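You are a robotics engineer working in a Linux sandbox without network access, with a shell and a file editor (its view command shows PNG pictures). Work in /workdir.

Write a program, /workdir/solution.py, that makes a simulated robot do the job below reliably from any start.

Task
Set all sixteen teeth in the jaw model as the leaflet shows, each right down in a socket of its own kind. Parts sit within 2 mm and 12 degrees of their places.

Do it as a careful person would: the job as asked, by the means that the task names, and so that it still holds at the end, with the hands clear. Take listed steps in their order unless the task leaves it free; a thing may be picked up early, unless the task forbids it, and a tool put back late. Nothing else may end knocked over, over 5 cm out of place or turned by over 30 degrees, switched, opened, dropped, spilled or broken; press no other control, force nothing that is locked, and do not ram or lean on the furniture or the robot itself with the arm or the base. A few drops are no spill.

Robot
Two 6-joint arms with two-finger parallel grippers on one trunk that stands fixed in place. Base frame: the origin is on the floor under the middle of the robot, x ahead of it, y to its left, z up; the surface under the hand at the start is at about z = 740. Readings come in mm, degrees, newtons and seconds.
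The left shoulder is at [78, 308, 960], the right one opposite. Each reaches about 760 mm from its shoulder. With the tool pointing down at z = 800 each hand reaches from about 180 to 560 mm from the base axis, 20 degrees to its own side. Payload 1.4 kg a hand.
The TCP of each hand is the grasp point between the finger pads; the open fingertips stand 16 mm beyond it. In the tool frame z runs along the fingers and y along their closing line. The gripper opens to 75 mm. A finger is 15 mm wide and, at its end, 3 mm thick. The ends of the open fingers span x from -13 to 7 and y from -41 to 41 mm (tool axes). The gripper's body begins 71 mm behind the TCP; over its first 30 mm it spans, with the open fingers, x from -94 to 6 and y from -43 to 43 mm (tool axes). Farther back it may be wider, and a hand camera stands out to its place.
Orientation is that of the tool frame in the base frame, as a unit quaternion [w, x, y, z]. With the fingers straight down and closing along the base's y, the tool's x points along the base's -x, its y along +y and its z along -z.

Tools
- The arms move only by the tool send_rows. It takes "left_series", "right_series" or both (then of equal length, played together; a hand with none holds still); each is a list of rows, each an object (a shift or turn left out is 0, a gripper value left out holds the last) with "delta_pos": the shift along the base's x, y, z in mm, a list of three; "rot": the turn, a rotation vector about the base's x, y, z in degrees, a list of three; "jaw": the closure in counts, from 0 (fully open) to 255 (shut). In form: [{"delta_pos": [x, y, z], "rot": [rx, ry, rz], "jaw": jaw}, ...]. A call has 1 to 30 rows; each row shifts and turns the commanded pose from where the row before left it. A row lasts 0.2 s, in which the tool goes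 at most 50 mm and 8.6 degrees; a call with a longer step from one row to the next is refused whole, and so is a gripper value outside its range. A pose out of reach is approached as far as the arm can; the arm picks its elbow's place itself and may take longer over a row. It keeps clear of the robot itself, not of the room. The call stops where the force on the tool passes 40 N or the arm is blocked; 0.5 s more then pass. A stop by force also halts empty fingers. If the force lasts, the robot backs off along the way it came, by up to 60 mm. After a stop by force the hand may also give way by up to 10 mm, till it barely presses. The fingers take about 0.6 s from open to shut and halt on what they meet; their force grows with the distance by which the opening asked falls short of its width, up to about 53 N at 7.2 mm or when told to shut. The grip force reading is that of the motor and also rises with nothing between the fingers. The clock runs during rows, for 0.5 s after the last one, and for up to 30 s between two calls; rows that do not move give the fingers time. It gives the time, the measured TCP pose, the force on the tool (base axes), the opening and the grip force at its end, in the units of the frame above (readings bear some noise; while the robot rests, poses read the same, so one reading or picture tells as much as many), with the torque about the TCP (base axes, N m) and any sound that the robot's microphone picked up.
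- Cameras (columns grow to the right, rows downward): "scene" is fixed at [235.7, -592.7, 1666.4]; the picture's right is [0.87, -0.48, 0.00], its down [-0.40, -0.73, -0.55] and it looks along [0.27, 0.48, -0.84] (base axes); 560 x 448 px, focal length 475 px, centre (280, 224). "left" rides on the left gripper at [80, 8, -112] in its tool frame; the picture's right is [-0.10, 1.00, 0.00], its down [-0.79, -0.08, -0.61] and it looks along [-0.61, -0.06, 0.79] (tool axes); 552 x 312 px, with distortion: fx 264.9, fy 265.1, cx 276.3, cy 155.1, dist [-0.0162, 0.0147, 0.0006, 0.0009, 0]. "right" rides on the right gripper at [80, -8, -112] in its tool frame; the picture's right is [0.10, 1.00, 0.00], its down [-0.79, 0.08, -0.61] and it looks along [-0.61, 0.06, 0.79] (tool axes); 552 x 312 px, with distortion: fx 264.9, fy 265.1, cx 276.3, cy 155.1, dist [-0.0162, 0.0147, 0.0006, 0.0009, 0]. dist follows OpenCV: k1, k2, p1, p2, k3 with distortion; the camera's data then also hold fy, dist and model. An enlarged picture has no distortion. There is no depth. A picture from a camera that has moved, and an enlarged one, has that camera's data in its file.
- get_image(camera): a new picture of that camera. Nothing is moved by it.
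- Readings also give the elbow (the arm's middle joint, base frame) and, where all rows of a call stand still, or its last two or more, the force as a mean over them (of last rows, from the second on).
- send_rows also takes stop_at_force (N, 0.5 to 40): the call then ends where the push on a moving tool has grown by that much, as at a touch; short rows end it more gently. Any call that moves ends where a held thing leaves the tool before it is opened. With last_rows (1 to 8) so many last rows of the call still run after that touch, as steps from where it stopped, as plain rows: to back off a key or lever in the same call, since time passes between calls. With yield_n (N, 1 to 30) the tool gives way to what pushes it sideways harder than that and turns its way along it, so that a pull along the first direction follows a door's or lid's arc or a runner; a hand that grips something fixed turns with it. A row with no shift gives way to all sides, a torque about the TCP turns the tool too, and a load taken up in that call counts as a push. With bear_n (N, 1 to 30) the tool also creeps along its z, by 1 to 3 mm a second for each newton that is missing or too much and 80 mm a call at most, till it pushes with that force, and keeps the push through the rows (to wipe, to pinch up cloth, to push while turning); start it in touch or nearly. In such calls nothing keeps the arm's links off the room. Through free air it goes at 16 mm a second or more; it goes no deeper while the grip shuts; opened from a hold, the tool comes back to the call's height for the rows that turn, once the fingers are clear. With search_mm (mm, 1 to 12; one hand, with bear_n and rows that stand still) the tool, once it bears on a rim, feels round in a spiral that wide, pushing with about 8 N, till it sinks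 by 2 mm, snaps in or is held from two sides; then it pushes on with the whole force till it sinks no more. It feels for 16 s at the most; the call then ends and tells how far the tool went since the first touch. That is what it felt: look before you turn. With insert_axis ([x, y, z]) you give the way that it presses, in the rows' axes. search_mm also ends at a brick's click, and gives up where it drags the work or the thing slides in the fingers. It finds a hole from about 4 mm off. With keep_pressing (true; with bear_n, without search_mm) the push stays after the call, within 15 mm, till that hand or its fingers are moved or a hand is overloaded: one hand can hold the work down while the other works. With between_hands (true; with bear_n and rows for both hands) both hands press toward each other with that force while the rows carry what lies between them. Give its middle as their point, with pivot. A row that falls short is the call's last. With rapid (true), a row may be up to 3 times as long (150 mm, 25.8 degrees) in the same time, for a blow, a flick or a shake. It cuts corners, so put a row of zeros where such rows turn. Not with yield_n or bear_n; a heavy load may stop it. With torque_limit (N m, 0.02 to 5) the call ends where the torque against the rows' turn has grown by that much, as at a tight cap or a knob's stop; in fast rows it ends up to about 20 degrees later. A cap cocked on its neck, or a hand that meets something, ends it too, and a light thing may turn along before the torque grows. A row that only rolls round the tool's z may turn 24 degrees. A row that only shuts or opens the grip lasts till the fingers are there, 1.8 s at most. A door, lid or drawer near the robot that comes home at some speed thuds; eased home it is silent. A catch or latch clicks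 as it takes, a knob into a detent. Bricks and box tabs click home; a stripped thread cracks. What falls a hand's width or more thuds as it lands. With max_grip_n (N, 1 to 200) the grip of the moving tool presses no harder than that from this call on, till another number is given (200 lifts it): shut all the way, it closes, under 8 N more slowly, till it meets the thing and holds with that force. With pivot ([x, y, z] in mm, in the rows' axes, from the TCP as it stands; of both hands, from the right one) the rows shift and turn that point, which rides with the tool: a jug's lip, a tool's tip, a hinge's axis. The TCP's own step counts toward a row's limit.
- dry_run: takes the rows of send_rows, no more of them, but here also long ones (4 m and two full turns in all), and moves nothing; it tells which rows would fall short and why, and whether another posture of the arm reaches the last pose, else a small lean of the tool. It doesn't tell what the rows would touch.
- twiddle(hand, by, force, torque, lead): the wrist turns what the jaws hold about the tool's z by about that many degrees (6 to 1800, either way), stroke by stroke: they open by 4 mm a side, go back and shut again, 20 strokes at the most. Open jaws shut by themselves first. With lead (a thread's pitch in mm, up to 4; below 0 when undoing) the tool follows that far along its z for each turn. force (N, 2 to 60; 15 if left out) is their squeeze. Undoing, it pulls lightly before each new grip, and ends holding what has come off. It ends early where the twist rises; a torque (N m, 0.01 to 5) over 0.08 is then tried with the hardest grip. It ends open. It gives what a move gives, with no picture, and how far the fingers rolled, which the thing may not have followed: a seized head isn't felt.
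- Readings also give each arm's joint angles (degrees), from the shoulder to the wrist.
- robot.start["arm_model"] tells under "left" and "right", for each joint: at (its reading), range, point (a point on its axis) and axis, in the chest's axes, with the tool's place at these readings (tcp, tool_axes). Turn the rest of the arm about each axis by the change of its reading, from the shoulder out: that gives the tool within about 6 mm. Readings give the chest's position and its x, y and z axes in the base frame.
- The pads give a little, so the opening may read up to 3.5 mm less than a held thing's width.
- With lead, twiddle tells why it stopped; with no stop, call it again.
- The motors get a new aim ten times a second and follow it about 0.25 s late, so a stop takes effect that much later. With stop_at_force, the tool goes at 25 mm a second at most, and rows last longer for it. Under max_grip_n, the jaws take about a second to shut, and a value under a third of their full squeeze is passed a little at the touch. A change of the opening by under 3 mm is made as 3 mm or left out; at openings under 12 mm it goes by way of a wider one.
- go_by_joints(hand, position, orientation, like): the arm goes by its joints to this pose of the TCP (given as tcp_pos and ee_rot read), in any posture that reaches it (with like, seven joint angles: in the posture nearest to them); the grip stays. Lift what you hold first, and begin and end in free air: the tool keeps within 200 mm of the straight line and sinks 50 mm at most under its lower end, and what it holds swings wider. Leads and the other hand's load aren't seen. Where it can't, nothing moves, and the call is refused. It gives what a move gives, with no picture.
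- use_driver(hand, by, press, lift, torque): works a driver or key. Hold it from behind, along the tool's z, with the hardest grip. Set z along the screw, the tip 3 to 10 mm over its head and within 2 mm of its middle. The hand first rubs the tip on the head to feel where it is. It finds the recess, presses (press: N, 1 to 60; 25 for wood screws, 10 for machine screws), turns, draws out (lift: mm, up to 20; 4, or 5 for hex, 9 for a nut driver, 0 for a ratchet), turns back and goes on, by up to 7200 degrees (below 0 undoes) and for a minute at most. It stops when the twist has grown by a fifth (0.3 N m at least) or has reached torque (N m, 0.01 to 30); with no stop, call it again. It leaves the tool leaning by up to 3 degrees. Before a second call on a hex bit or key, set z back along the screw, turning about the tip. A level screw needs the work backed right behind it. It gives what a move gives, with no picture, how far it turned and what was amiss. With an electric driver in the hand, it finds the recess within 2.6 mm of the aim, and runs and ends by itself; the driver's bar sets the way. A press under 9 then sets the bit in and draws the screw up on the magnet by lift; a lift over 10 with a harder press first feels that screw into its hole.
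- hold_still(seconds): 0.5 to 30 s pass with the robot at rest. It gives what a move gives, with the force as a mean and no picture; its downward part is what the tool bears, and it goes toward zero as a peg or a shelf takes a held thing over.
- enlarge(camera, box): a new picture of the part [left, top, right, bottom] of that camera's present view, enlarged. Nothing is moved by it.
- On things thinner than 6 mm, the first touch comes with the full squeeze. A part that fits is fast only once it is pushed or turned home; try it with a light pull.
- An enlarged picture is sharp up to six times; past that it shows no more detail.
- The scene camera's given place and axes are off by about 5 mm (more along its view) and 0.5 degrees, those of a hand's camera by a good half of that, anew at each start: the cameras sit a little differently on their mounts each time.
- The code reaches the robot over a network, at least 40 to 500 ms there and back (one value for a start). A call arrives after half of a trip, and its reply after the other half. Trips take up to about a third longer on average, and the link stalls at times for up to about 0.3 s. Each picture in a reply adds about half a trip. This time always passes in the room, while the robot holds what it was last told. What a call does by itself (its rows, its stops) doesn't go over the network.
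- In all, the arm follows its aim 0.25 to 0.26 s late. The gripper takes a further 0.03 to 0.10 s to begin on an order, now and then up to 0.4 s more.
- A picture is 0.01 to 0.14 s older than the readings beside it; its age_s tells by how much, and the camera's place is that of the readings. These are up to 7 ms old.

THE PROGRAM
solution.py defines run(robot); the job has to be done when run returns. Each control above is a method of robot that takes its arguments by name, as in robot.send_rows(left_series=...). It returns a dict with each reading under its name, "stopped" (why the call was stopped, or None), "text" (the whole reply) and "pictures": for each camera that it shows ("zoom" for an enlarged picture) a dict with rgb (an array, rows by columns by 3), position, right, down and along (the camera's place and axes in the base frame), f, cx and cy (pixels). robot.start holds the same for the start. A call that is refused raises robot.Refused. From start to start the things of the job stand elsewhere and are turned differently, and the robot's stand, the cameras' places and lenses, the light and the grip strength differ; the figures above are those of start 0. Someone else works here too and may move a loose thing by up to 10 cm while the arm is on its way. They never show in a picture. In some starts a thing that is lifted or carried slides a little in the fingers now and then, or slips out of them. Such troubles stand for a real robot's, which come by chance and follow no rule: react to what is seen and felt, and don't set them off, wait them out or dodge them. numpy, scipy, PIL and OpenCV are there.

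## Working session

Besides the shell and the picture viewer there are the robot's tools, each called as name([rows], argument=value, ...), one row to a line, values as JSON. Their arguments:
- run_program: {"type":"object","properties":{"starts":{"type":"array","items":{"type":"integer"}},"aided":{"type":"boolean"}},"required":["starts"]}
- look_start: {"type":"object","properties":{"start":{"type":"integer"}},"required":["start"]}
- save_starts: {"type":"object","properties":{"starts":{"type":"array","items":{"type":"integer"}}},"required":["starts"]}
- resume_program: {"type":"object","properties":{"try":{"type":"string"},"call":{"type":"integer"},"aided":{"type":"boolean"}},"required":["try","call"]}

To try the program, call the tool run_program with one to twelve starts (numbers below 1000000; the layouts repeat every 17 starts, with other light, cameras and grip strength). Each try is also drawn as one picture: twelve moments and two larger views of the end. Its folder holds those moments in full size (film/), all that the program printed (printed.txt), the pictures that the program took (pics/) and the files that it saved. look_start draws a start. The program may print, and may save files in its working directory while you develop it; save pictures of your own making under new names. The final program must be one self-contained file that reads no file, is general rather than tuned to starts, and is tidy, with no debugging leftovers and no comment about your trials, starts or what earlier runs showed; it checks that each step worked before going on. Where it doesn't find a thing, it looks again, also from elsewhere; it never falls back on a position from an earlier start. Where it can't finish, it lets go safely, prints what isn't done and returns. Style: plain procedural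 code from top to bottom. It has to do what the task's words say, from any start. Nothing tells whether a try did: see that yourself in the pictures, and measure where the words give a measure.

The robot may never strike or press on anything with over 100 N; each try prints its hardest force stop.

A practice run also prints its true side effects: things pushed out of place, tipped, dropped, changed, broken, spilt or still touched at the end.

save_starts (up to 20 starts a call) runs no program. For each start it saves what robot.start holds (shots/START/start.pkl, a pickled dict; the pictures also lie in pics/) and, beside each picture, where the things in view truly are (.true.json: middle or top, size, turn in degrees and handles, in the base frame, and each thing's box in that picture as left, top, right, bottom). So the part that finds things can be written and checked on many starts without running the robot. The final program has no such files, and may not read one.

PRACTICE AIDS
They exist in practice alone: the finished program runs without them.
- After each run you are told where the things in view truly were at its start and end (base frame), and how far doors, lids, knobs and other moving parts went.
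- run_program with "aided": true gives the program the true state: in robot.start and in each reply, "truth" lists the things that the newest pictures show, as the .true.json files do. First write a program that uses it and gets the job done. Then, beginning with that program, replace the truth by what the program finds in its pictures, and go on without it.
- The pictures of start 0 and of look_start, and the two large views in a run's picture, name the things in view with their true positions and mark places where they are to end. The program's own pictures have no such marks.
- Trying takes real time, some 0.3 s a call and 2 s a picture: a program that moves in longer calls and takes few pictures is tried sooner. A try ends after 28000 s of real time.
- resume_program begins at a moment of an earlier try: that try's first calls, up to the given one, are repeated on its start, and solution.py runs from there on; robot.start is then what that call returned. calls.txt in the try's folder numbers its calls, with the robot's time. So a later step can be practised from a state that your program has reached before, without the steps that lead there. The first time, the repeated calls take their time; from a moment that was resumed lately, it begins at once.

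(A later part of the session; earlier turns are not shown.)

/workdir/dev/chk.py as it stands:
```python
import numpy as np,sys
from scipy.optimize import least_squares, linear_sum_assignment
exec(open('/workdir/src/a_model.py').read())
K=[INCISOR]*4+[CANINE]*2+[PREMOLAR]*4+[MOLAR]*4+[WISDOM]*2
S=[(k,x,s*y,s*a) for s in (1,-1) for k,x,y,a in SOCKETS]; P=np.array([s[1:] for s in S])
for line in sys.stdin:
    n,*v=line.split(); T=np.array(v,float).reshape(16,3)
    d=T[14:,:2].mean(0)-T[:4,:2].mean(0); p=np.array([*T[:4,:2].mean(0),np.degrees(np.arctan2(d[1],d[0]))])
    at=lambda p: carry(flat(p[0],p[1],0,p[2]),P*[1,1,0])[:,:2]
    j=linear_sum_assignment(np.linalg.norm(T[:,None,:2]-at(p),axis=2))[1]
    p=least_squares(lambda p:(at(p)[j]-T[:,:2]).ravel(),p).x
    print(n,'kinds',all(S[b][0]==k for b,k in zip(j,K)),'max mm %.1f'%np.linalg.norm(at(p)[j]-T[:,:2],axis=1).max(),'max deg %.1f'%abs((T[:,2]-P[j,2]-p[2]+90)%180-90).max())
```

run_program(starts=[11914,13614,15314,11900,11910,11902,11915,11913,11904,11906,11909,11916])

```text
start 11914: the program ran to its end; ended at 829 s after 460 calls; force stops 0; side effects: none; picture: runs/046_start11914/film.png
truly, at the start (base frame, mm): incisor tooth middle [432.0, -387.0, 776.0], turned -124.0 degrees; incisor tooth middle [548.0, 217.0, 776.0], turned -83.0 degrees; incisor tooth middle [620.0, 167.0, 776.0], turned -83.0 degrees; incisor tooth middle [519.0, -376.0, 776.0], turned -124.0 degrees; canine tooth middle [607.0, 282.0, 778.0], turned -83.0 degrees; canine tooth middle [399.0, -435.0, 778.0], turned -124.0 degrees; premolar tooth middle [555.0, 160.0, 774.0], turned -83.0 degrees; premolar tooth middle [497.0, -291.0, 774.0], turned -124.0 degrees; premolar tooth middle [486.0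, -424.0, 774.0], turned -124.0 degrees; premolar tooth middle [627.0, 110.0, 774.0], turned -83.0 degrees; molar tooth middle [541.0, 275.0, 773.0], turned -83.0 degrees; molar tooth middle [454.0, -472.0, 773.0], turned -124.0 degrees; molar tooth middle [464.0, -339.0, 773.0], turned -124.0 degrees; molar tooth middle [613.0, 225.0, 773.0], turned -83.0 degrees; wisdom tooth middle [551.0, -328.0, 772.0], turned -124.0 degrees; wisdom tooth middle [561.0, 102.0, 772.0], turned -83.0 degrees
truly, at the end (base frame, mm): incisor tooth middle [497.0, -69.0, 802.0], turned -110.0 degrees; incisor tooth middle [494.0, -110.0, 802.0], turned -76.0 degrees; incisor tooth middle [493.0, -89.0, 802.0], turned -94.0 degrees; incisor tooth middle [507.0, -50.0, 802.0], turned -128.0 degrees; canine tooth middle [505.0, -131.0, 804.0], turned -50.0 degrees; canine tooth middle [525.0, -36.0, 804.0], turned -154.0 degrees; premolar tooth middle [572.0, -23.0, 800.0], turned 8.0 degrees; premolar tooth middle [543.0, -161.0, 800.0], turned 148.0 degrees; premolar tooth middle [523.0, -147.0, 800.0], turned 142.0 degrees; premolar tooth middle [548.0, -28.0, 800.0], turned 14.0 degrees; molar tooth middle [639.0, -19.0, 799.0], turned 1.0 degrees; molar tooth middle [602.0, -193.0, 799.0], turned 155.0 degrees; molar tooth middle [569.0, -176.0, 799.0], turned 151.0 degrees; molar tooth middle [603.0, -21.0, 799.0], turned 3.0 degrees; wisdom tooth middle [673.0, -19.0, 798.0], turned -177.0 degrees; wisdom tooth middle [633.0, -207.0, 798.0], turned -25.0 degrees
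All sixteen teeth are set.

start 13614: the program ran to its end; ended at 811 s after 461 calls; force stops 0; side effects: none; picture: runs/046_start13614/film.png
truly, at the start (base frame, mm): incisor tooth middle [432.0, -387.0, 776.0], turned -124.0 degrees; incisor tooth middle [548.0, 217.0, 776.0], turned -83.0 degrees; incisor tooth middle [620.0, 167.0, 776.0], turned -83.0 degrees; incisor tooth middle [519.0, -376.0, 776.0], turned -124.0 degrees; canine tooth middle [607.0, 282.0, 778.0], turned -83.0 degrees; canine tooth middle [399.0, -435.0, 778.0], turned -124.0 degrees; premolar tooth middle [555.0, 160.0, 774.0], turned -83.0 degrees; premolar tooth middle [497.0, -291.0, 774.0], turned -124.0 degrees; premolar tooth middle [486.0, -424.0, 774.0], turned -124.0 degrees; premolar tooth middle [627.0, 110.0, 774.0], turned -83.0 degrees; molar tooth middle [541.0, 275.0, 773.0], turned -83.0 degrees; molar tooth middle [454.0, -472.0, 773.0], turned -124.0 degrees; molar tooth middle [464.0, -339.0, 773.0], turned -124.0 degrees; molar tooth middle [613.0, 225.0, 773.0], turned -83.0 degrees; wisdom tooth middle [551.0, -328.0, 772.0], turned -124.0 degrees; wisdom tooth middle [561.0, 102.0, 772.0], turned -83.0 degrees
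truly, at the end (base frame, mm): incisor tooth middle [497.0, -69.0, 802.0], turned -110.0 degrees; incisor tooth middle [494.0, -110.0, 802.0], turned -77.0 degrees; incisor tooth middle [493.0, -89.0, 802.0], turned -94.0 degrees; incisor tooth middle [507.0, -50.0, 802.0], turned -127.0 degrees; canine tooth middle [505.0, -130.0, 804.0], turned -50.0 degrees; canine tooth middle [525.0, -36.0, 804.0], turned -154.0 degrees; premolar tooth middle [572.0, -23.0, 800.0], turned 7.0 degrees; premolar tooth middle [523.0, -147.0, 800.0], turned 141.0 degrees; premolar tooth middle [543.0, -161.0, 800.0], turned 148.0 degrees; premolar tooth middle [549.0, -28.0, 800.0], turned 14.0 degrees; molar tooth middle [639.0, -19.0, 799.0], turned 1.0 degrees; molar tooth middle [602.0, -192.0, 799.0], turned 155.0 degrees; molar tooth middle [569.0, -176.0, 799.0], turned 153.0 degrees; molar tooth middle [603.0, -20.0, 799.0], turned 3.0 degrees; wisdom tooth middle [633.0, -206.0, 798.0], turned 155.0 degrees; wisdom tooth middle [673.0, -19.0, 798.0], turned 1.0 degrees
All sixteen teeth are set.

start 15314: the program ran to its end; ended at 767 s after 456 calls; force stops 0; side effects: none; picture: runs/046_start15314/film.png
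truly, at the start (base frame, mm): incisor tooth middle [432.0, -387.0, 776.0], turned -124.0 degrees; incisor tooth middle [620.0, 167.0, 776.0], turned -83.0 degrees; incisor tooth middle [519.0, -376.0, 776.0], turned -124.0 degrees; canine tooth middle [607.0, 283.0, 778.0], turned -83.0 degrees; canine tooth middle [399.0, -435.0, 778.0], turned -124.0 degrees; premolar tooth middle [555.0, 160.0, 774.0], turned -83.0 degrees; premolar tooth middle [497.0, -291.0, 774.0], turned -124.0 degrees; premolar tooth middle [486.0, -424.0, 774.0], turned -124.0 degrees; premolar tooth middle [627.0, 110.0, 774.0], turned -83.0 degrees; molar tooth middle [541.0, 275.0, 773.0], turned -83.0 degrees; molar tooth middle [454.0, -472.0, 773.0], turned -124.0 degrees; molar tooth middle [464.0, -339.0, 773.0], turned -124.0 degrees; molar tooth middle [613.0, 225.0, 773.0], turned -83.0 degrees; wisdom tooth middle [551.0, -328.0, 772.0], turned -124.0 degrees; wisdom tooth middle [561.0, 102.0, 772.0], turned -83.0 degrees; yellow filler cap middle [476.0, 600.0, 748.0], turned -12.0 degrees
truly, at the end (base frame, mm): incisor tooth middle [497.0, -69.0, 802.0], turned -110.0 degrees; incisor tooth middle [494.0, -110.0, 802.0], turned -77.0 degrees; incisor tooth middle [493.0, -89.0, 802.0], turned -94.0 degrees; incisor tooth middle [507.0, -50.0, 802.0], turned -128.0 degrees; canine tooth middle [505.0, -131.0, 804.0], turned -50.0 degrees; canine tooth middle [525.0, -36.0, 804.0], turned -155.0 degrees; premolar tooth middle [572.0, -23.0, 800.0], turned 8.0 degrees; premolar tooth middle [549.0, -28.0, 800.0], turned -166.0 degrees; premolar tooth middle [543.0, -161.0, 800.0], turned 147.0 degrees; premolar tooth middle [523.0, -147.0, 800.0], turned -38.0 degrees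; molar tooth middle [603.0, -21.0, 799.0], turned -178.0 degrees; molar tooth middle [602.0, -193.0, 799.0], turned 155.0 degrees; molar tooth middle [569.0, -176.0, 799.0], turned 152.0 degrees; molar tooth middle [639.0, -19.0, 799.0], turned 1.0 degrees; wisdom tooth middle [673.0, -18.0, 798.0], turned -179.0 degrees; wisdom tooth middle [633.0, -206.0, 798.0], turned -26.0 degrees
molar: the tray 1 does not look as expected
All sixteen teeth are set.

start 11900: the program ran to its end; ended at 837 s after 451 calls; force stops 0; side effects: none; picture: runs/046_start11900/film.png
truly, at the start (base frame, mm): incisor tooth middle [396.0, -395.0, 776.0], turned -74.0 degrees; incisor tooth middle [567.0, 264.0, 776.0], turned -91.0 degrees; incisor tooth middle [632.0, 204.0, 776.0], turned -91.0 degrees; incisor tooth middle [443.0, -321.0, 776.0], turned -74.0 degrees; canine tooth middle [635.0, 320.0, 778.0], turned -91.0 degrees; canine tooth middle [413.0, -451.0, 778.0], turned -74.0 degrees; premolar tooth middle [566.0, 206.0, 774.0], turned -91.0 degrees; premolar tooth middle [363.0, -284.0, 774.0], turned -74.0 degrees; premolar tooth middle [460.0, -376.0, 774.0], turned -74.0 degrees; premolar tooth middle [630.0, 146.0, 774.0], turned -91.0 degrees; molar tooth middle [569.0, 322.0, 773.0], turned -91.0 degrees; molar tooth middle [476.0, -432.0, 773.0], turned -74.0 degrees; molar tooth middle [380.0, -339.0, 773.0], turned -74.0 degrees; molar tooth middle [633.0, 262.0, 773.0], turned -91.0 degrees; wisdom tooth middle [427.0, -265.0, 772.0], turned -74.0 degrees; wisdom tooth middle [564.0, 148.0, 772.0], turned -91.0 degrees
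truly, at the end (base frame, mm): incisor tooth middle [504.0, -73.0, 802.0], turned 90.0 degrees; incisor tooth middle [507.0, -94.0, 802.0], turned -72.0 degrees; incisor tooth middle [507.0, -53.0, 802.0], turned -105.0 degrees; incisor tooth middle [515.0, -34.0, 802.0], turned 57.0 degrees; canine tooth middle [532.0, -18.0, 804.0], turned -149.0 degrees; canine tooth middle [519.0, -114.0, 804.0], turned -45.0 degrees; premolar tooth middle [577.0, -1.0, 800.0], turned 12.0 degrees; premolar tooth middle [554.0, -8.0, 800.0], turned 19.0 degrees; premolar tooth middle [559.0, -141.0, 800.0], turned -27.0 degrees; premolar tooth middle [538.0, -129.0, 800.0], turned -34.0 degrees; molar tooth middle [644.0, 8.0, 799.0], turned -174.0 degrees; molar tooth middle [621.0, -168.0, 799.0], turned -20.0 degrees; molar tooth middle [587.0, -154.0, 799.0], turned -24.0 degrees; molar tooth middle [607.0, 4.0, 799.0], turned -172.0 degrees; wisdom tooth middle [677.0, 11.0, 798.0], turned 5.0 degrees; wisdom tooth middle [652.0, -179.0, 798.0], turned -20.0 degrees
All sixteen teeth are set.

start 11910: the program ran to its end; ended at 876 s after 447 calls; force stops 0; side effects: none; picture: runs/046_start11910/film.png
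truly, at the start (base frame, mm): incisor tooth middle [467.0, -342.0, 776.0], turned -122.0 degrees; incisor tooth middle [524.0, 291.0, 776.0], turned -85.0 degrees; incisor tooth middle [595.0, 239.0, 776.0], turned -85.0 degrees; incisor tooth middle [554.0, -328.0, 776.0], turned -122.0 degrees; canine tooth middle [585.0, 355.0, 778.0], turned -85.0 degrees; canine tooth middle [437.0, -391.0, 778.0], turned -122.0 degrees; premolar tooth middle [529.0, 234.0, 774.0], turned -85.0 degrees; premolar tooth middle [529.0, -243.0, 774.0], turned -122.0 degrees; premolar tooth middle [523.0, -377.0, 774.0], turned -122.0 degrees; premolar tooth middle [600.0, 181.0, 774.0], turned -85.0 degrees; molar tooth middle [520.0, 349.0, 773.0], turned -85.0 degrees; molar tooth middle [492.0, -426.0, 773.0], turned -122.0 degrees; molar tooth middle [498.0, -293.0, 773.0], turned -122.0 degrees; molar tooth middle [590.0, 297.0, 773.0], turned -85.0 degrees; wisdom tooth middle [585.0, -279.0, 772.0], turned -122.0 degrees; wisdom tooth middle [534.0, 176.0, 772.0], turned -85.0 degrees
truly, at the end (base frame, mm): incisor tooth middle [510.0, -38.0, 802.0], turned -103.0 degrees; incisor tooth middle [512.0, -80.0, 802.0], turned -71.0 degrees; incisor tooth middle [508.0, -59.0, 802.0], turned -90.0 degrees; incisor tooth middle [518.0, -19.0, 802.0], turned -122.0 degrees; canine tooth middle [535.0, -3.0, 804.0], turned -148.0 degrees; canine tooth middle [524.0, -99.0, 804.0], turned 136.0 degrees; premolar tooth middle [557.0, 7.0, 800.0], turned 20.0 degrees; premolar tooth middle [544.0, -114.0, 800.0], turned 148.0 degrees; premolar tooth middle [565.0, -126.0, 800.0], turned 154.0 degrees; premolar tooth middle [580.0, 14.0, 800.0], turned 14.0 degrees; molar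 tooth middle [610.0, 20.0, 799.0], turned -171.0 degrees; molar tooth middle [628.0, -151.0, 799.0], turned 161.0 degrees; molar tooth middle [593.0, -138.0, 799.0], turned 158.0 degrees; molar tooth middle [647.0, 25.0, 799.0], turned 8.0 degrees; wisdom tooth middle [660.0, -162.0, 798.0], turned 161.0 degrees; wisdom tooth middle [680.0, 29.0, 798.0], turned 5.0 degrees
All sixteen teeth are set.

start 11902: the program ran to its end; ended at 744 s after 439 calls; force stops 0; side effects: none; picture: runs/046_start11902/film.png
truly, at the start (base frame, mm): incisor tooth middle [474.0, -309.0, 776.0], turned -80.0 degrees; incisor tooth middle [503.0, 351.0, 776.0], turned -79.0 degrees; incisor tooth middle [579.0, 306.0, 776.0], turned -79.0 degrees; incisor tooth middle [528.0, -240.0, 776.0], turned -79.0 degrees; canine tooth middle [557.0, 420.0, 778.0], turned -79.0 degrees; canine tooth middle [484.0, -366.0, 778.0], turned -79.0 degrees; premolar tooth middle [514.0, 294.0, 774.0], turned -79.0 degrees; premolar tooth middle [453.0, -195.0, 774.0], turned -79.0 degrees; premolar tooth middle [539.0, -297.0, 774.0], turned -79.0 degrees; premolar tooth middle [589.0, 249.0, 774.0], turned -79.0 degrees; molar tooth middle [492.0, 408.0, 773.0], turned -79.0 degrees; molar tooth middle [549.0, -354.0, 773.0], turned -79.0 degrees; molar tooth middle [463.0, -252.0, 773.0], turned -79.0 degrees; molar tooth middle [568.0, 363.0, 773.0], turned -79.0 degrees; wisdom tooth middle [518.0, -183.0, 772.0], turned -79.0 degrees; wisdom tooth middle [524.0, 237.0, 772.0], turned -79.0 degrees
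truly, at the end (base frame, mm): incisor tooth middle [520.0, 42.0, 802.0], turned 85.0 degrees; incisor tooth middle [520.0, 20.0, 802.0], turned -78.0 degrees; incisor tooth middle [528.0, 0.0, 802.0], turned -61.0 degrees; incisor tooth middle [524.0, 62.0, 802.0], turned 68.0 degrees; canine tooth middle [543.0, -16.0, 804.0], turned 146.0 degrees; canine tooth middle [537.0, 81.0, 804.0], turned 42.0 degrees; premolar tooth middle [558.0, 95.0, 800.0], turned 30.0 degrees; premolar tooth middle [565.0, -27.0, 800.0], turned 157.0 degrees; premolar tooth middle [588.0, -36.0, 800.0], turned -16.0 degrees; premolar tooth middle [579.0, 106.0, 800.0], turned 23.0 degrees; molar tooth middle [642.0, 128.0, 799.0], turned -163.0 degrees; molar tooth middle [654.0, -50.0, 799.0], turned -9.0 degrees; molar tooth middle [618.0, -43.0, 799.0], turned -14.0 degrees; molar tooth middle [608.0, 116.0, 799.0], turned 19.0 degrees; wisdom tooth middle [687.0, -55.0, 798.0], turned -9.0 degrees; wisdom tooth middle [675.0, 137.0, 798.0], turned 16.0 degrees
All sixteen teeth are set.

start 11915: the program ran to its end; ended at 752 s after 433 calls; force stops 0; side effects: none; picture: runs/046_start11915/film.png
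truly, at the start (base frame, mm): incisor tooth middle [536.0, -325.0, 776.0], turned -103.0 degrees; incisor tooth middle [507.0, 329.0, 776.0], turned -103.0 degrees; incisor tooth middle [558.0, 258.0, 776.0], turned -103.0 degrees; incisor tooth middle [614.0, -283.0, 776.0], turned -103.0 degrees; canine tooth middle [584.0, 371.0, 778.0], turned -103.0 degrees; canine tooth middle [523.0, -381.0, 778.0], turned -103.0 degrees; premolar tooth middle [494.0, 273.0, 774.0], turned -103.0 degrees; premolar tooth middle [563.0, -212.0, 774.0], turned -103.0 degrees; premolar tooth middle [601.0, -340.0, 774.0], turned -103.0 degrees; premolar tooth middle [546.0, 202.0, 774.0], turned -103.0 degrees; molar tooth middle [520.0, 386.0, 773.0], turned -103.0 degrees; molar tooth middle [588.0, -396.0, 773.0], turned -103.0 degrees; molar tooth middle [550.0, -268.0, 773.0], turned -103.0 degrees; molar tooth middle [571.0, 315.0, 773.0], turned -103.0 degrees; wisdom tooth middle [627.0, -227.0, 772.0], turned -103.0 degrees; wisdom tooth middle [481.0, 216.0, 772.0], turned -103.0 degrees
truly, at the end (base frame, mm): incisor tooth middle [506.0, 29.0, 802.0], turned -118.0 degrees; incisor tooth middle [499.0, -11.0, 802.0], turned 96.0 degrees; incisor tooth middle [503.0, -32.0, 802.0], turned 113.0 degrees; incisor tooth middle [500.0, 9.0, 802.0], turned -99.0 degrees; canine tooth middle [521.0, 47.0, 804.0], turned -144.0 degrees; canine tooth middle [518.0, -50.0, 804.0], turned 140.0 degrees; premolar tooth middle [565.0, 67.0, 800.0], turned -162.0 degrees; premolar tooth middle [560.0, -74.0, 800.0], turned 158.0 degrees; premolar tooth middle [538.0, -64.0, 800.0], turned 152.0 degrees; premolar tooth middle [543.0, 59.0, 800.0], turned -156.0 degrees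; molar tooth middle [595.0, 75.0, 799.0], turned -167.0 degrees; molar tooth middle [588.0, -84.0, 799.0], turned 162.0 degrees; molar tooth middle [623.0, -95.0, 799.0], turned 165.0 degrees; molar tooth middle [631.0, 83.0, 799.0], turned -169.0 degrees; wisdom tooth middle [656.0, -103.0, 798.0], turned 165.0 degrees; wisdom tooth middle [664.0, 89.0, 798.0], turned -170.0 degrees
All sixteen teeth are set.

start 11913: the program ran to its end; ended at 717 s after 428 calls; force stops 0; side effects: none; picture: runs/046_start11913/film.png
truly, at the start (base frame, mm): incisor tooth middle [497.0, -208.0, 776.0], turned -96.0 degrees; incisor tooth middle [455.0, 466.0, 776.0], turned -88.0 degrees; incisor tooth middle [523.0, 410.0, 776.0], turned -88.0 degrees; incisor tooth middle [569.0, -157.0, 776.0], turned -96.0 degrees; canine tooth middle [519.0, 526.0, 778.0], turned -88.0 degrees; canine tooth middle [491.0, -265.0, 778.0], turned -96.0 degrees; premolar tooth middle [457.0, 408.0, 774.0], turned -88.0 degrees; premolar tooth middle [509.0, -92.0, 774.0], turned -96.0 degrees; premolar tooth middle [563.0, -214.0, 774.0], turned -96.0 degrees; premolar tooth middle [525.0, 352.0, 774.0], turned -88.0 degrees; molar tooth middle [453.0, 524.0, 773.0], turned -88.0 degrees; molar tooth middle [557.0, -272.0, 773.0], turned -96.0 degrees; molar tooth middle [503.0, -150.0, 773.0], turned -96.0 degrees; molar tooth middle [521.0, 468.0, 773.0], turned -88.0 degrees; wisdom tooth middle [574.0, -99.0, 772.0], turned -96.0 degrees; wisdom tooth middle [459.0, 350.0, 772.0], turned -88.0 degrees
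truly, at the end (base frame, mm): incisor tooth middle [498.0, 134.0, 802.0], turned -83.0 degrees; incisor tooth middle [503.0, 113.0, 802.0], turned 112.0 degrees; incisor tooth middle [514.0, 95.0, 802.0], turned 129.0 degrees; incisor tooth middle [499.0, 154.0, 802.0], turned -102.0 degrees; canine tooth middle [532.0, 81.0, 804.0], turned 156.0 degrees; canine tooth middle [509.0, 175.0, 804.0], turned -128.0 degrees; premolar tooth middle [556.0, 74.0, 800.0], turned 168.0 degrees; premolar tooth middle [527.0, 193.0, 800.0], turned -140.0 degrees; premolar tooth middle [579.0, 70.0, 800.0], turned 174.0 degrees; premolar tooth middle [545.0, 207.0, 800.0], turned -146.0 degrees; molar tooth middle [604.0, 240.0, 799.0], turned -153.0 degrees; molar tooth middle [610.0, 68.0, 799.0], turned 179.0 degrees; molar tooth middle [571.0, 223.0, 799.0], turned 29.0 degrees; molar tooth middle [647.0, 68.0, 799.0], turned -179.0 degrees; wisdom tooth middle [634.0, 255.0, 798.0], turned -153.0 degrees; wisdom tooth middle [680.0, 68.0, 798.0], turned -179.0 degrees
All sixteen teeth are set.

start 11904: the program ran to its end; ended at 760 s after 470 calls; force stops 0; side effects: none; picture: runs/046_start11904/film.png
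truly, at the start (base frame, mm): incisor tooth middle [497.0, -406.0, 776.0], turned -85.0 degrees; incisor tooth middle [477.0, 252.0, 776.0], turned -92.0 degrees; incisor tooth middle [541.0, 192.0, 776.0], turned -92.0 degrees; incisor tooth middle [558.0, -342.0, 776.0], turned -85.0 degrees; canine tooth middle [544.0, 308.0, 778.0], turned -92.0 degrees; canine tooth middle [503.0, -464.0, 778.0], turned -85.0 degrees; premolar tooth middle [475.0, 194.0, 774.0], turned -92.0 degrees; premolar tooth middle [487.0, -291.0, 774.0], turned -85.0 degrees; premolar tooth middle [563.0, -400.0, 774.0], turned -85.0 degrees; premolar tooth middle [539.0, 134.0, 774.0], turned -92.0 degrees; molar tooth middle [478.0, 310.0, 773.0], turned -92.0 degrees; molar tooth middle [568.0, -458.0, 773.0], turned -85.0 degrees; molar tooth middle [492.0, -348.0, 773.0], turned -85.0 degrees; molar tooth middle [543.0, 250.0, 773.0], turned -92.0 degrees; wisdom tooth middle [553.0, -285.0, 772.0], turned -85.0 degrees; wisdom tooth middle [473.0, 136.0, 772.0], turned -92.0 degrees
truly, at the end (base frame, mm): incisor tooth middle [500.0, -48.0, 802.0], turned 76.0 degrees; incisor tooth middle [501.0, -90.0, 802.0], turned -71.0 degrees; incisor tooth middle [497.0, -69.0, 802.0], turned -89.0 degrees; incisor tooth middle [508.0, -29.0, 802.0], turned 59.0 degrees; canine tooth middle [514.0, -109.0, 804.0], turned 137.0 degrees; canine tooth middle [524.0, -13.0, 804.0], turned 32.0 degrees; premolar tooth middle [547.0, -2.0, 800.0], turned 20.0 degrees; premolar tooth middle [533.0, -124.0, 800.0], turned -33.0 degrees; premolar tooth middle [554.0, -136.0, 800.0], turned -26.0 degrees; premolar tooth middle [570.0, 5.0, 800.0], turned 14.0 degrees; molar tooth middle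 [599.0, 10.0, 799.0], turned -171.0 degrees; molar tooth middle [617.0, -161.0, 799.0], turned -19.0 degrees; molar tooth middle [582.0, -147.0, 799.0], turned -22.0 degrees; molar tooth middle [636.0, 16.0, 799.0], turned 6.0 degrees; wisdom tooth middle [649.0, -172.0, 798.0], turned -18.0 degrees; wisdom tooth middle [669.0, 19.0, 798.0], turned 6.0 degrees
All sixteen teeth are set.

start 11906: the program ran to its end; ended at 910 s after 438 calls; force stops 0; side effects: none; picture: runs/046_start11906/film.png
truly, at the start (base frame, mm): incisor tooth middle [485.0, -255.0, 776.0], turned -90.0 degrees; incisor tooth middle [436.0, 394.0, 776.0], turned -113.0 degrees; incisor tooth middle [473.0, 314.0, 776.0], turned -113.0 degrees; incisor tooth middle [551.0, -197.0, 776.0], turned -90.0 degrees; canine tooth middle [520.0, 421.0, 778.0], turned -113.0 degrees; canine tooth middle [485.0, -313.0, 778.0], turned -90.0 degrees; premolar tooth middle [413.0, 341.0, 774.0], turned -113.0 degrees; premolar tooth middle [485.0, -139.0, 774.0], turned -90.0 degrees; premolar tooth middle [551.0, -255.0, 774.0], turned -90.0 degrees; premolar tooth middle [450.0, 261.0, 774.0], turned -113.0 degrees; molar tooth middle [459.0, 447.0, 773.0], turned -113.0 degrees; molar tooth middle [551.0, -313.0, 773.0], turned -90.0 degrees; molar tooth middle [485.0, -197.0, 773.0], turned -90.0 degrees; molar tooth middle [496.0, 368.0, 773.0], turned -113.0 degrees; wisdom tooth middle [551.0, -139.0, 772.0], turned -90.0 degrees; wisdom tooth middle [390.0, 287.0, 772.0], turned -113.0 degrees
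truly, at the end (base frame, mm): incisor tooth middle [509.0, 90.0, 802.0], turned -110.0 degrees; incisor tooth middle [507.0, 48.0, 802.0], turned 102.0 degrees; incisor tooth middle [514.0, 29.0, 802.0], turned 121.0 degrees; incisor tooth middle [505.0, 69.0, 802.0], turned -93.0 degrees; canine tooth middle [531.0, 12.0, 804.0], turned 147.0 degrees; canine tooth middle [522.0, 109.0, 804.0], turned 43.0 degrees; premolar tooth middle [542.0, 123.0, 800.0], turned -149.0 degrees; premolar tooth middle [575.0, -6.0, 800.0], turned 165.0 degrees; premolar tooth middle [552.0, 1.0, 800.0], turned 159.0 degrees; premolar tooth middle [563.0, 134.0, 800.0], turned -155.0 degrees; molar tooth middle [591.0, 146.0, 799.0], turned -160.0 degrees; molar tooth middle [605.0, -13.0, 799.0], turned -10.0 degrees; molar tooth middle [641.0, -19.0, 799.0], turned 172.0 degrees; molar tooth middle [626.0, 158.0, 799.0], turned -162.0 degrees; wisdom tooth middle [658.0, 168.0, 798.0], turned -162.0 degrees; wisdom tooth middle [675.0, -24.0, 798.0], turned 172.0 degrees
All sixteen teeth are set.

start 11909: the program ran to its end; ended at 736 s after 423 calls; force stops 0; side effects: none; picture: runs/046_start11909/film.png
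truly, at the start (base frame, mm): incisor tooth middle [430.0, -217.0, 776.0], turned -109.0 degrees; incisor tooth middle [522.0, 427.0, 776.0], turned -97.0 degrees; incisor tooth middle [580.0, 361.0, 776.0], turned -97.0 degrees; incisor tooth middle [511.0, -183.0, 776.0], turned -109.0 degrees; canine tooth middle [595.0, 476.0, 778.0], turned -97.0 degrees; canine tooth middle [411.0, -272.0, 778.0], turned -109.0 degrees; premolar tooth middle [514.0, 370.0, 774.0], turned -97.0 degrees; premolar tooth middle [467.0, -107.0, 774.0], turned -109.0 degrees; premolar tooth middle [492.0, -238.0, 774.0], turned -109.0 degrees; premolar tooth middle [572.0, 304.0, 774.0], turned -97.0 degrees; molar tooth middle [529.0, 485.0, 773.0], turned -97.0 degrees; molar tooth middle [474.0, -293.0, 773.0], turned -109.0 degrees; molar tooth middle [448.0, -162.0, 773.0], turned -109.0 degrees; molar tooth middle [587.0, 419.0, 773.0], turned -97.0 degrees; wisdom tooth middle [529.0, -128.0, 772.0], turned -109.0 degrees; wisdom tooth middle [507.0, 312.0, 772.0], turned -97.0 degrees
truly, at the end (base frame, mm): incisor tooth middle [493.0, 127.0, 802.0], turned -105.0 degrees; incisor tooth middle [495.0, 86.0, 802.0], turned 107.0 degrees; incisor tooth middle [504.0, 67.0, 802.0], turned 125.0 degrees; incisor tooth middle [491.0, 106.0, 802.0], turned -88.0 degrees; canine tooth middle [522.0, 52.0, 804.0], turned 152.0 degrees; canine tooth middle [505.0, 147.0, 804.0], turned -132.0 degrees; premolar tooth middle [524.0, 163.0, 800.0], turned -144.0 degrees; premolar tooth middle [568.0, 37.0, 800.0], turned 170.0 degrees; premolar tooth middle [545.0, 43.0, 800.0], turned 163.0 degrees; premolar tooth middle [544.0, 176.0, 800.0], turned -150.0 degrees; molar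 tooth middle [571.0, 190.0, 799.0], turned -155.0 degrees; molar tooth middle [598.0, 34.0, 799.0], turned 175.0 degrees; molar tooth middle [635.0, 31.0, 799.0], turned -4.0 degrees; molar tooth middle [605.0, 205.0, 799.0], turned -157.0 degrees; wisdom tooth middle [635.0, 218.0, 798.0], turned -157.0 degrees; wisdom tooth middle [668.0, 29.0, 798.0], turned 177.0 degrees
All sixteen teeth are set.

start 11916: the program ran to its end; ended at 764 s after 430 calls; force stops 0; side effects: none; picture: runs/046_start11916/film.png
truly, at the start (base frame, mm): incisor tooth middle [382.0, -367.0, 776.0], turned -120.0 degrees; incisor tooth middle [510.0, 288.0, 776.0], turned -127.0 degrees; incisor tooth middle [528.0, 202.0, 776.0], turned -127.0 degrees; incisor tooth middle [469.0, -349.0, 776.0], turned -120.0 degrees; canine tooth middle [598.0, 294.0, 778.0], turned -127.0 degrees; canine tooth middle [354.0, -417.0, 778.0], turned -120.0 degrees; premolar tooth middle [475.0, 242.0, 774.0], turned -127.0 degrees; premolar tooth middle [440.0, -266.0, 774.0], turned -120.0 degrees; premolar tooth middle [440.0, -400.0, 774.0], turned -120.0 degrees; premolar tooth middle [493.0, 156.0, 774.0], turned -127.0 degrees; molar tooth middle [546.0, 334.0, 773.0], turned -127.0 degrees; molar tooth middle [411.0, -450.0, 773.0], turned -120.0 degrees; molar tooth middle [411.0, -316.0, 773.0], turned -120.0 degrees; molar tooth middle [563.0, 248.0, 773.0], turned -127.0 degrees; wisdom tooth middle [498.0, -299.0, 772.0], turned -120.0 degrees; wisdom tooth middle [440.0, 196.0, 772.0], turned -127.0 degrees
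truly, at the end (base frame, mm): incisor tooth middle [502.0, -53.0, 802.0], turned -104.0 degrees; incisor tooth middle [500.0, -73.0, 802.0], turned 91.0 degrees; incisor tooth middle [503.0, -94.0, 802.0], turned 109.0 degrees; incisor tooth middle [510.0, -33.0, 802.0], turned -121.0 degrees; canine tooth middle [516.0, -113.0, 804.0], turned 136.0 degrees; canine tooth middle [526.0, -17.0, 804.0], turned 32.0 degrees; premolar tooth middle [549.0, -7.0, 800.0], turned -160.0 degrees; premolar tooth middle [535.0, -128.0, 800.0], turned 148.0 degrees; premolar tooth middle [557.0, -140.0, 800.0], turned 155.0 degrees; premolar tooth middle [572.0, 0.0, 800.0], turned -167.0 degrees; molar tooth middle [602.0, 6.0, 799.0], turned -171.0 degrees; molar tooth middle [619.0, -165.0, 799.0], turned 161.0 degrees; molar tooth middle [584.0, -152.0, 799.0], turned 158.0 degrees; molar tooth middle [638.0, 12.0, 799.0], turned -176.0 degrees; wisdom tooth middle [650.0, -176.0, 798.0], turned 161.0 degrees; wisdom tooth middle [672.0, 15.0, 798.0], turned -174.0 degrees
All sixteen teeth are set.
```

```bash
cd /workdir && python3 dev/chk.py <<'EOF'
11914 497 -69 -110 494 -110 -76 493 -89 -94 507 -50 -128 505 -131 -50 525 -36 -154 572 -23 8 543 -161 148 523 -147 142 548 -28 14 639 -19 1 602 -193 155 569 -176 151 603 -21 3 673 -19 -177 633 -207 -25
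13614 497 -69 -110 494 -110 -77 493 -89 -94 507 -50 -127 505 -130 -50 525 -36 -154 572 -23 7 523 -147 141 543 -161 148 549 -28 14 639 -19 1 602 -192 155 569 -176 153 603 -20 3 633 -206 155 673 -19 1
15314 497 -69 -110 494 -110 -77 493 -89 -94 507 -50 -128 505 -131 -50 525 -36 -155 572 -23 8 549 -28 -166 543 -161 147 523 -147 -38 603 -21 -178 602 -193 155 569 -176 152 639 -19 1 673 -18 -179 633 -206 -26
11900 504 -73 90 507 -94 -72 507 -53 -105 515 -34 57 532 -18 -149 519 -114 -45 577 -1 12 554 -8 19 559 -141 -27 538 -129 -34 644 8 -174 621 -168 -20 587 -154 -24 607 4 -172 677 11 5 652 -179 -20
11910 510 -38 -103 512 -80 -71 508 -59 -90 518 -19 -122 535 -3 -148 524 -99 136 557 7 20 544 -114 148 565 -126 154 580 14 14 610 20 -171 628 -151 161 593 -138 158 647 25 8 660 -162 161 680 29 5
11902 520 42 85 520 20 -78 528 0 -61 524 62 68 543 -16 146 537 81 42 558 95 30 565 -27 157 588 -36 -16 579 106 23 642 128 -163 654 -50 -9 618 -43 -14 608 116 19 687 -55 -9 675 137 16
11915 506 29 -118 499 -11 96 503 -32 113 500 9 -99 521 47 -144 518 -50 140 565 67 -162 560 -74 158 538 -64 152 543 59 -156 595 75 -167 588 -84 162 623 -95 165 631 83 -169 656 -103 165 664 89 -170
11913 498 134 -83 503 113 112 514 95 129 499 154 -102 532 81 156 509 175 -128 556 74 168 527 193 -140 579 70 174 545 207 -146 604 240 -153 610 68 179 571 223 29 647 68 -179 634 255 -153 680 68 -179
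11904 500 -48 76 501 -90 -71 497 -69 -89 508 -29 59 514 -109 137 524 -13 32 547 -2 20 533 -124 -33 554 -136 -26 570 5 14 599 10 -171 617 -161 -19 582 -147 -22 636 16 6 649 -172 -18 669 19 6
11906 509 90 -110 507 48 102 514 29 121 505 69 -93 531 12 147 522 109 43 542 123 -149 575 -6 165 552 1 159 563 134 -155 591 146 -160 605 -13 -10 641 -19 172 626 158 -162 658 168 -162 675 -24 172
11909 493 127 -105 495 86 107 504 67 125 491 106 -88 522 52 152 505 147 -132 524 163 -144 568 37 170 545 43 163 544 176 -150 571 190 -155 598 34 175 635 31 -4 605 205 -157 635 218 -157 668 29 177
11916 502 -53 -104 500 -73 91 503 -94 109 510 -33 -121 516 -113 136 526 -17 32 549 -7 -160 535 -128 148 557 -140 155 572 0 -167 602 6 -171 619 -165 161 584 -152 158 638 12 -176 650 -176 161 672 15 -174
EOF
```

```text
11914 kinds True max mm 0.8 max deg 2.7
13614 kinds True max mm 0.8 max deg 1.1
15314 kinds True max mm 0.9 max deg 1.7
11900 kinds True max mm 0.7 max deg 0.9
11910 kinds True max mm 0.9 max deg 1.4
11902 kinds True max mm 0.9 max deg 1.9
11915 kinds True max mm 0.9 max deg 0.9
11913 kinds True max mm 0.8 max deg 0.9
11904 kinds True max mm 1.0 max deg 1.2
11906 kinds True max mm 0.8 max deg 1.1
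11909 kinds True max mm 0.8 max deg 1.1
11916 kinds True max mm 0.8 max deg 2.9
```

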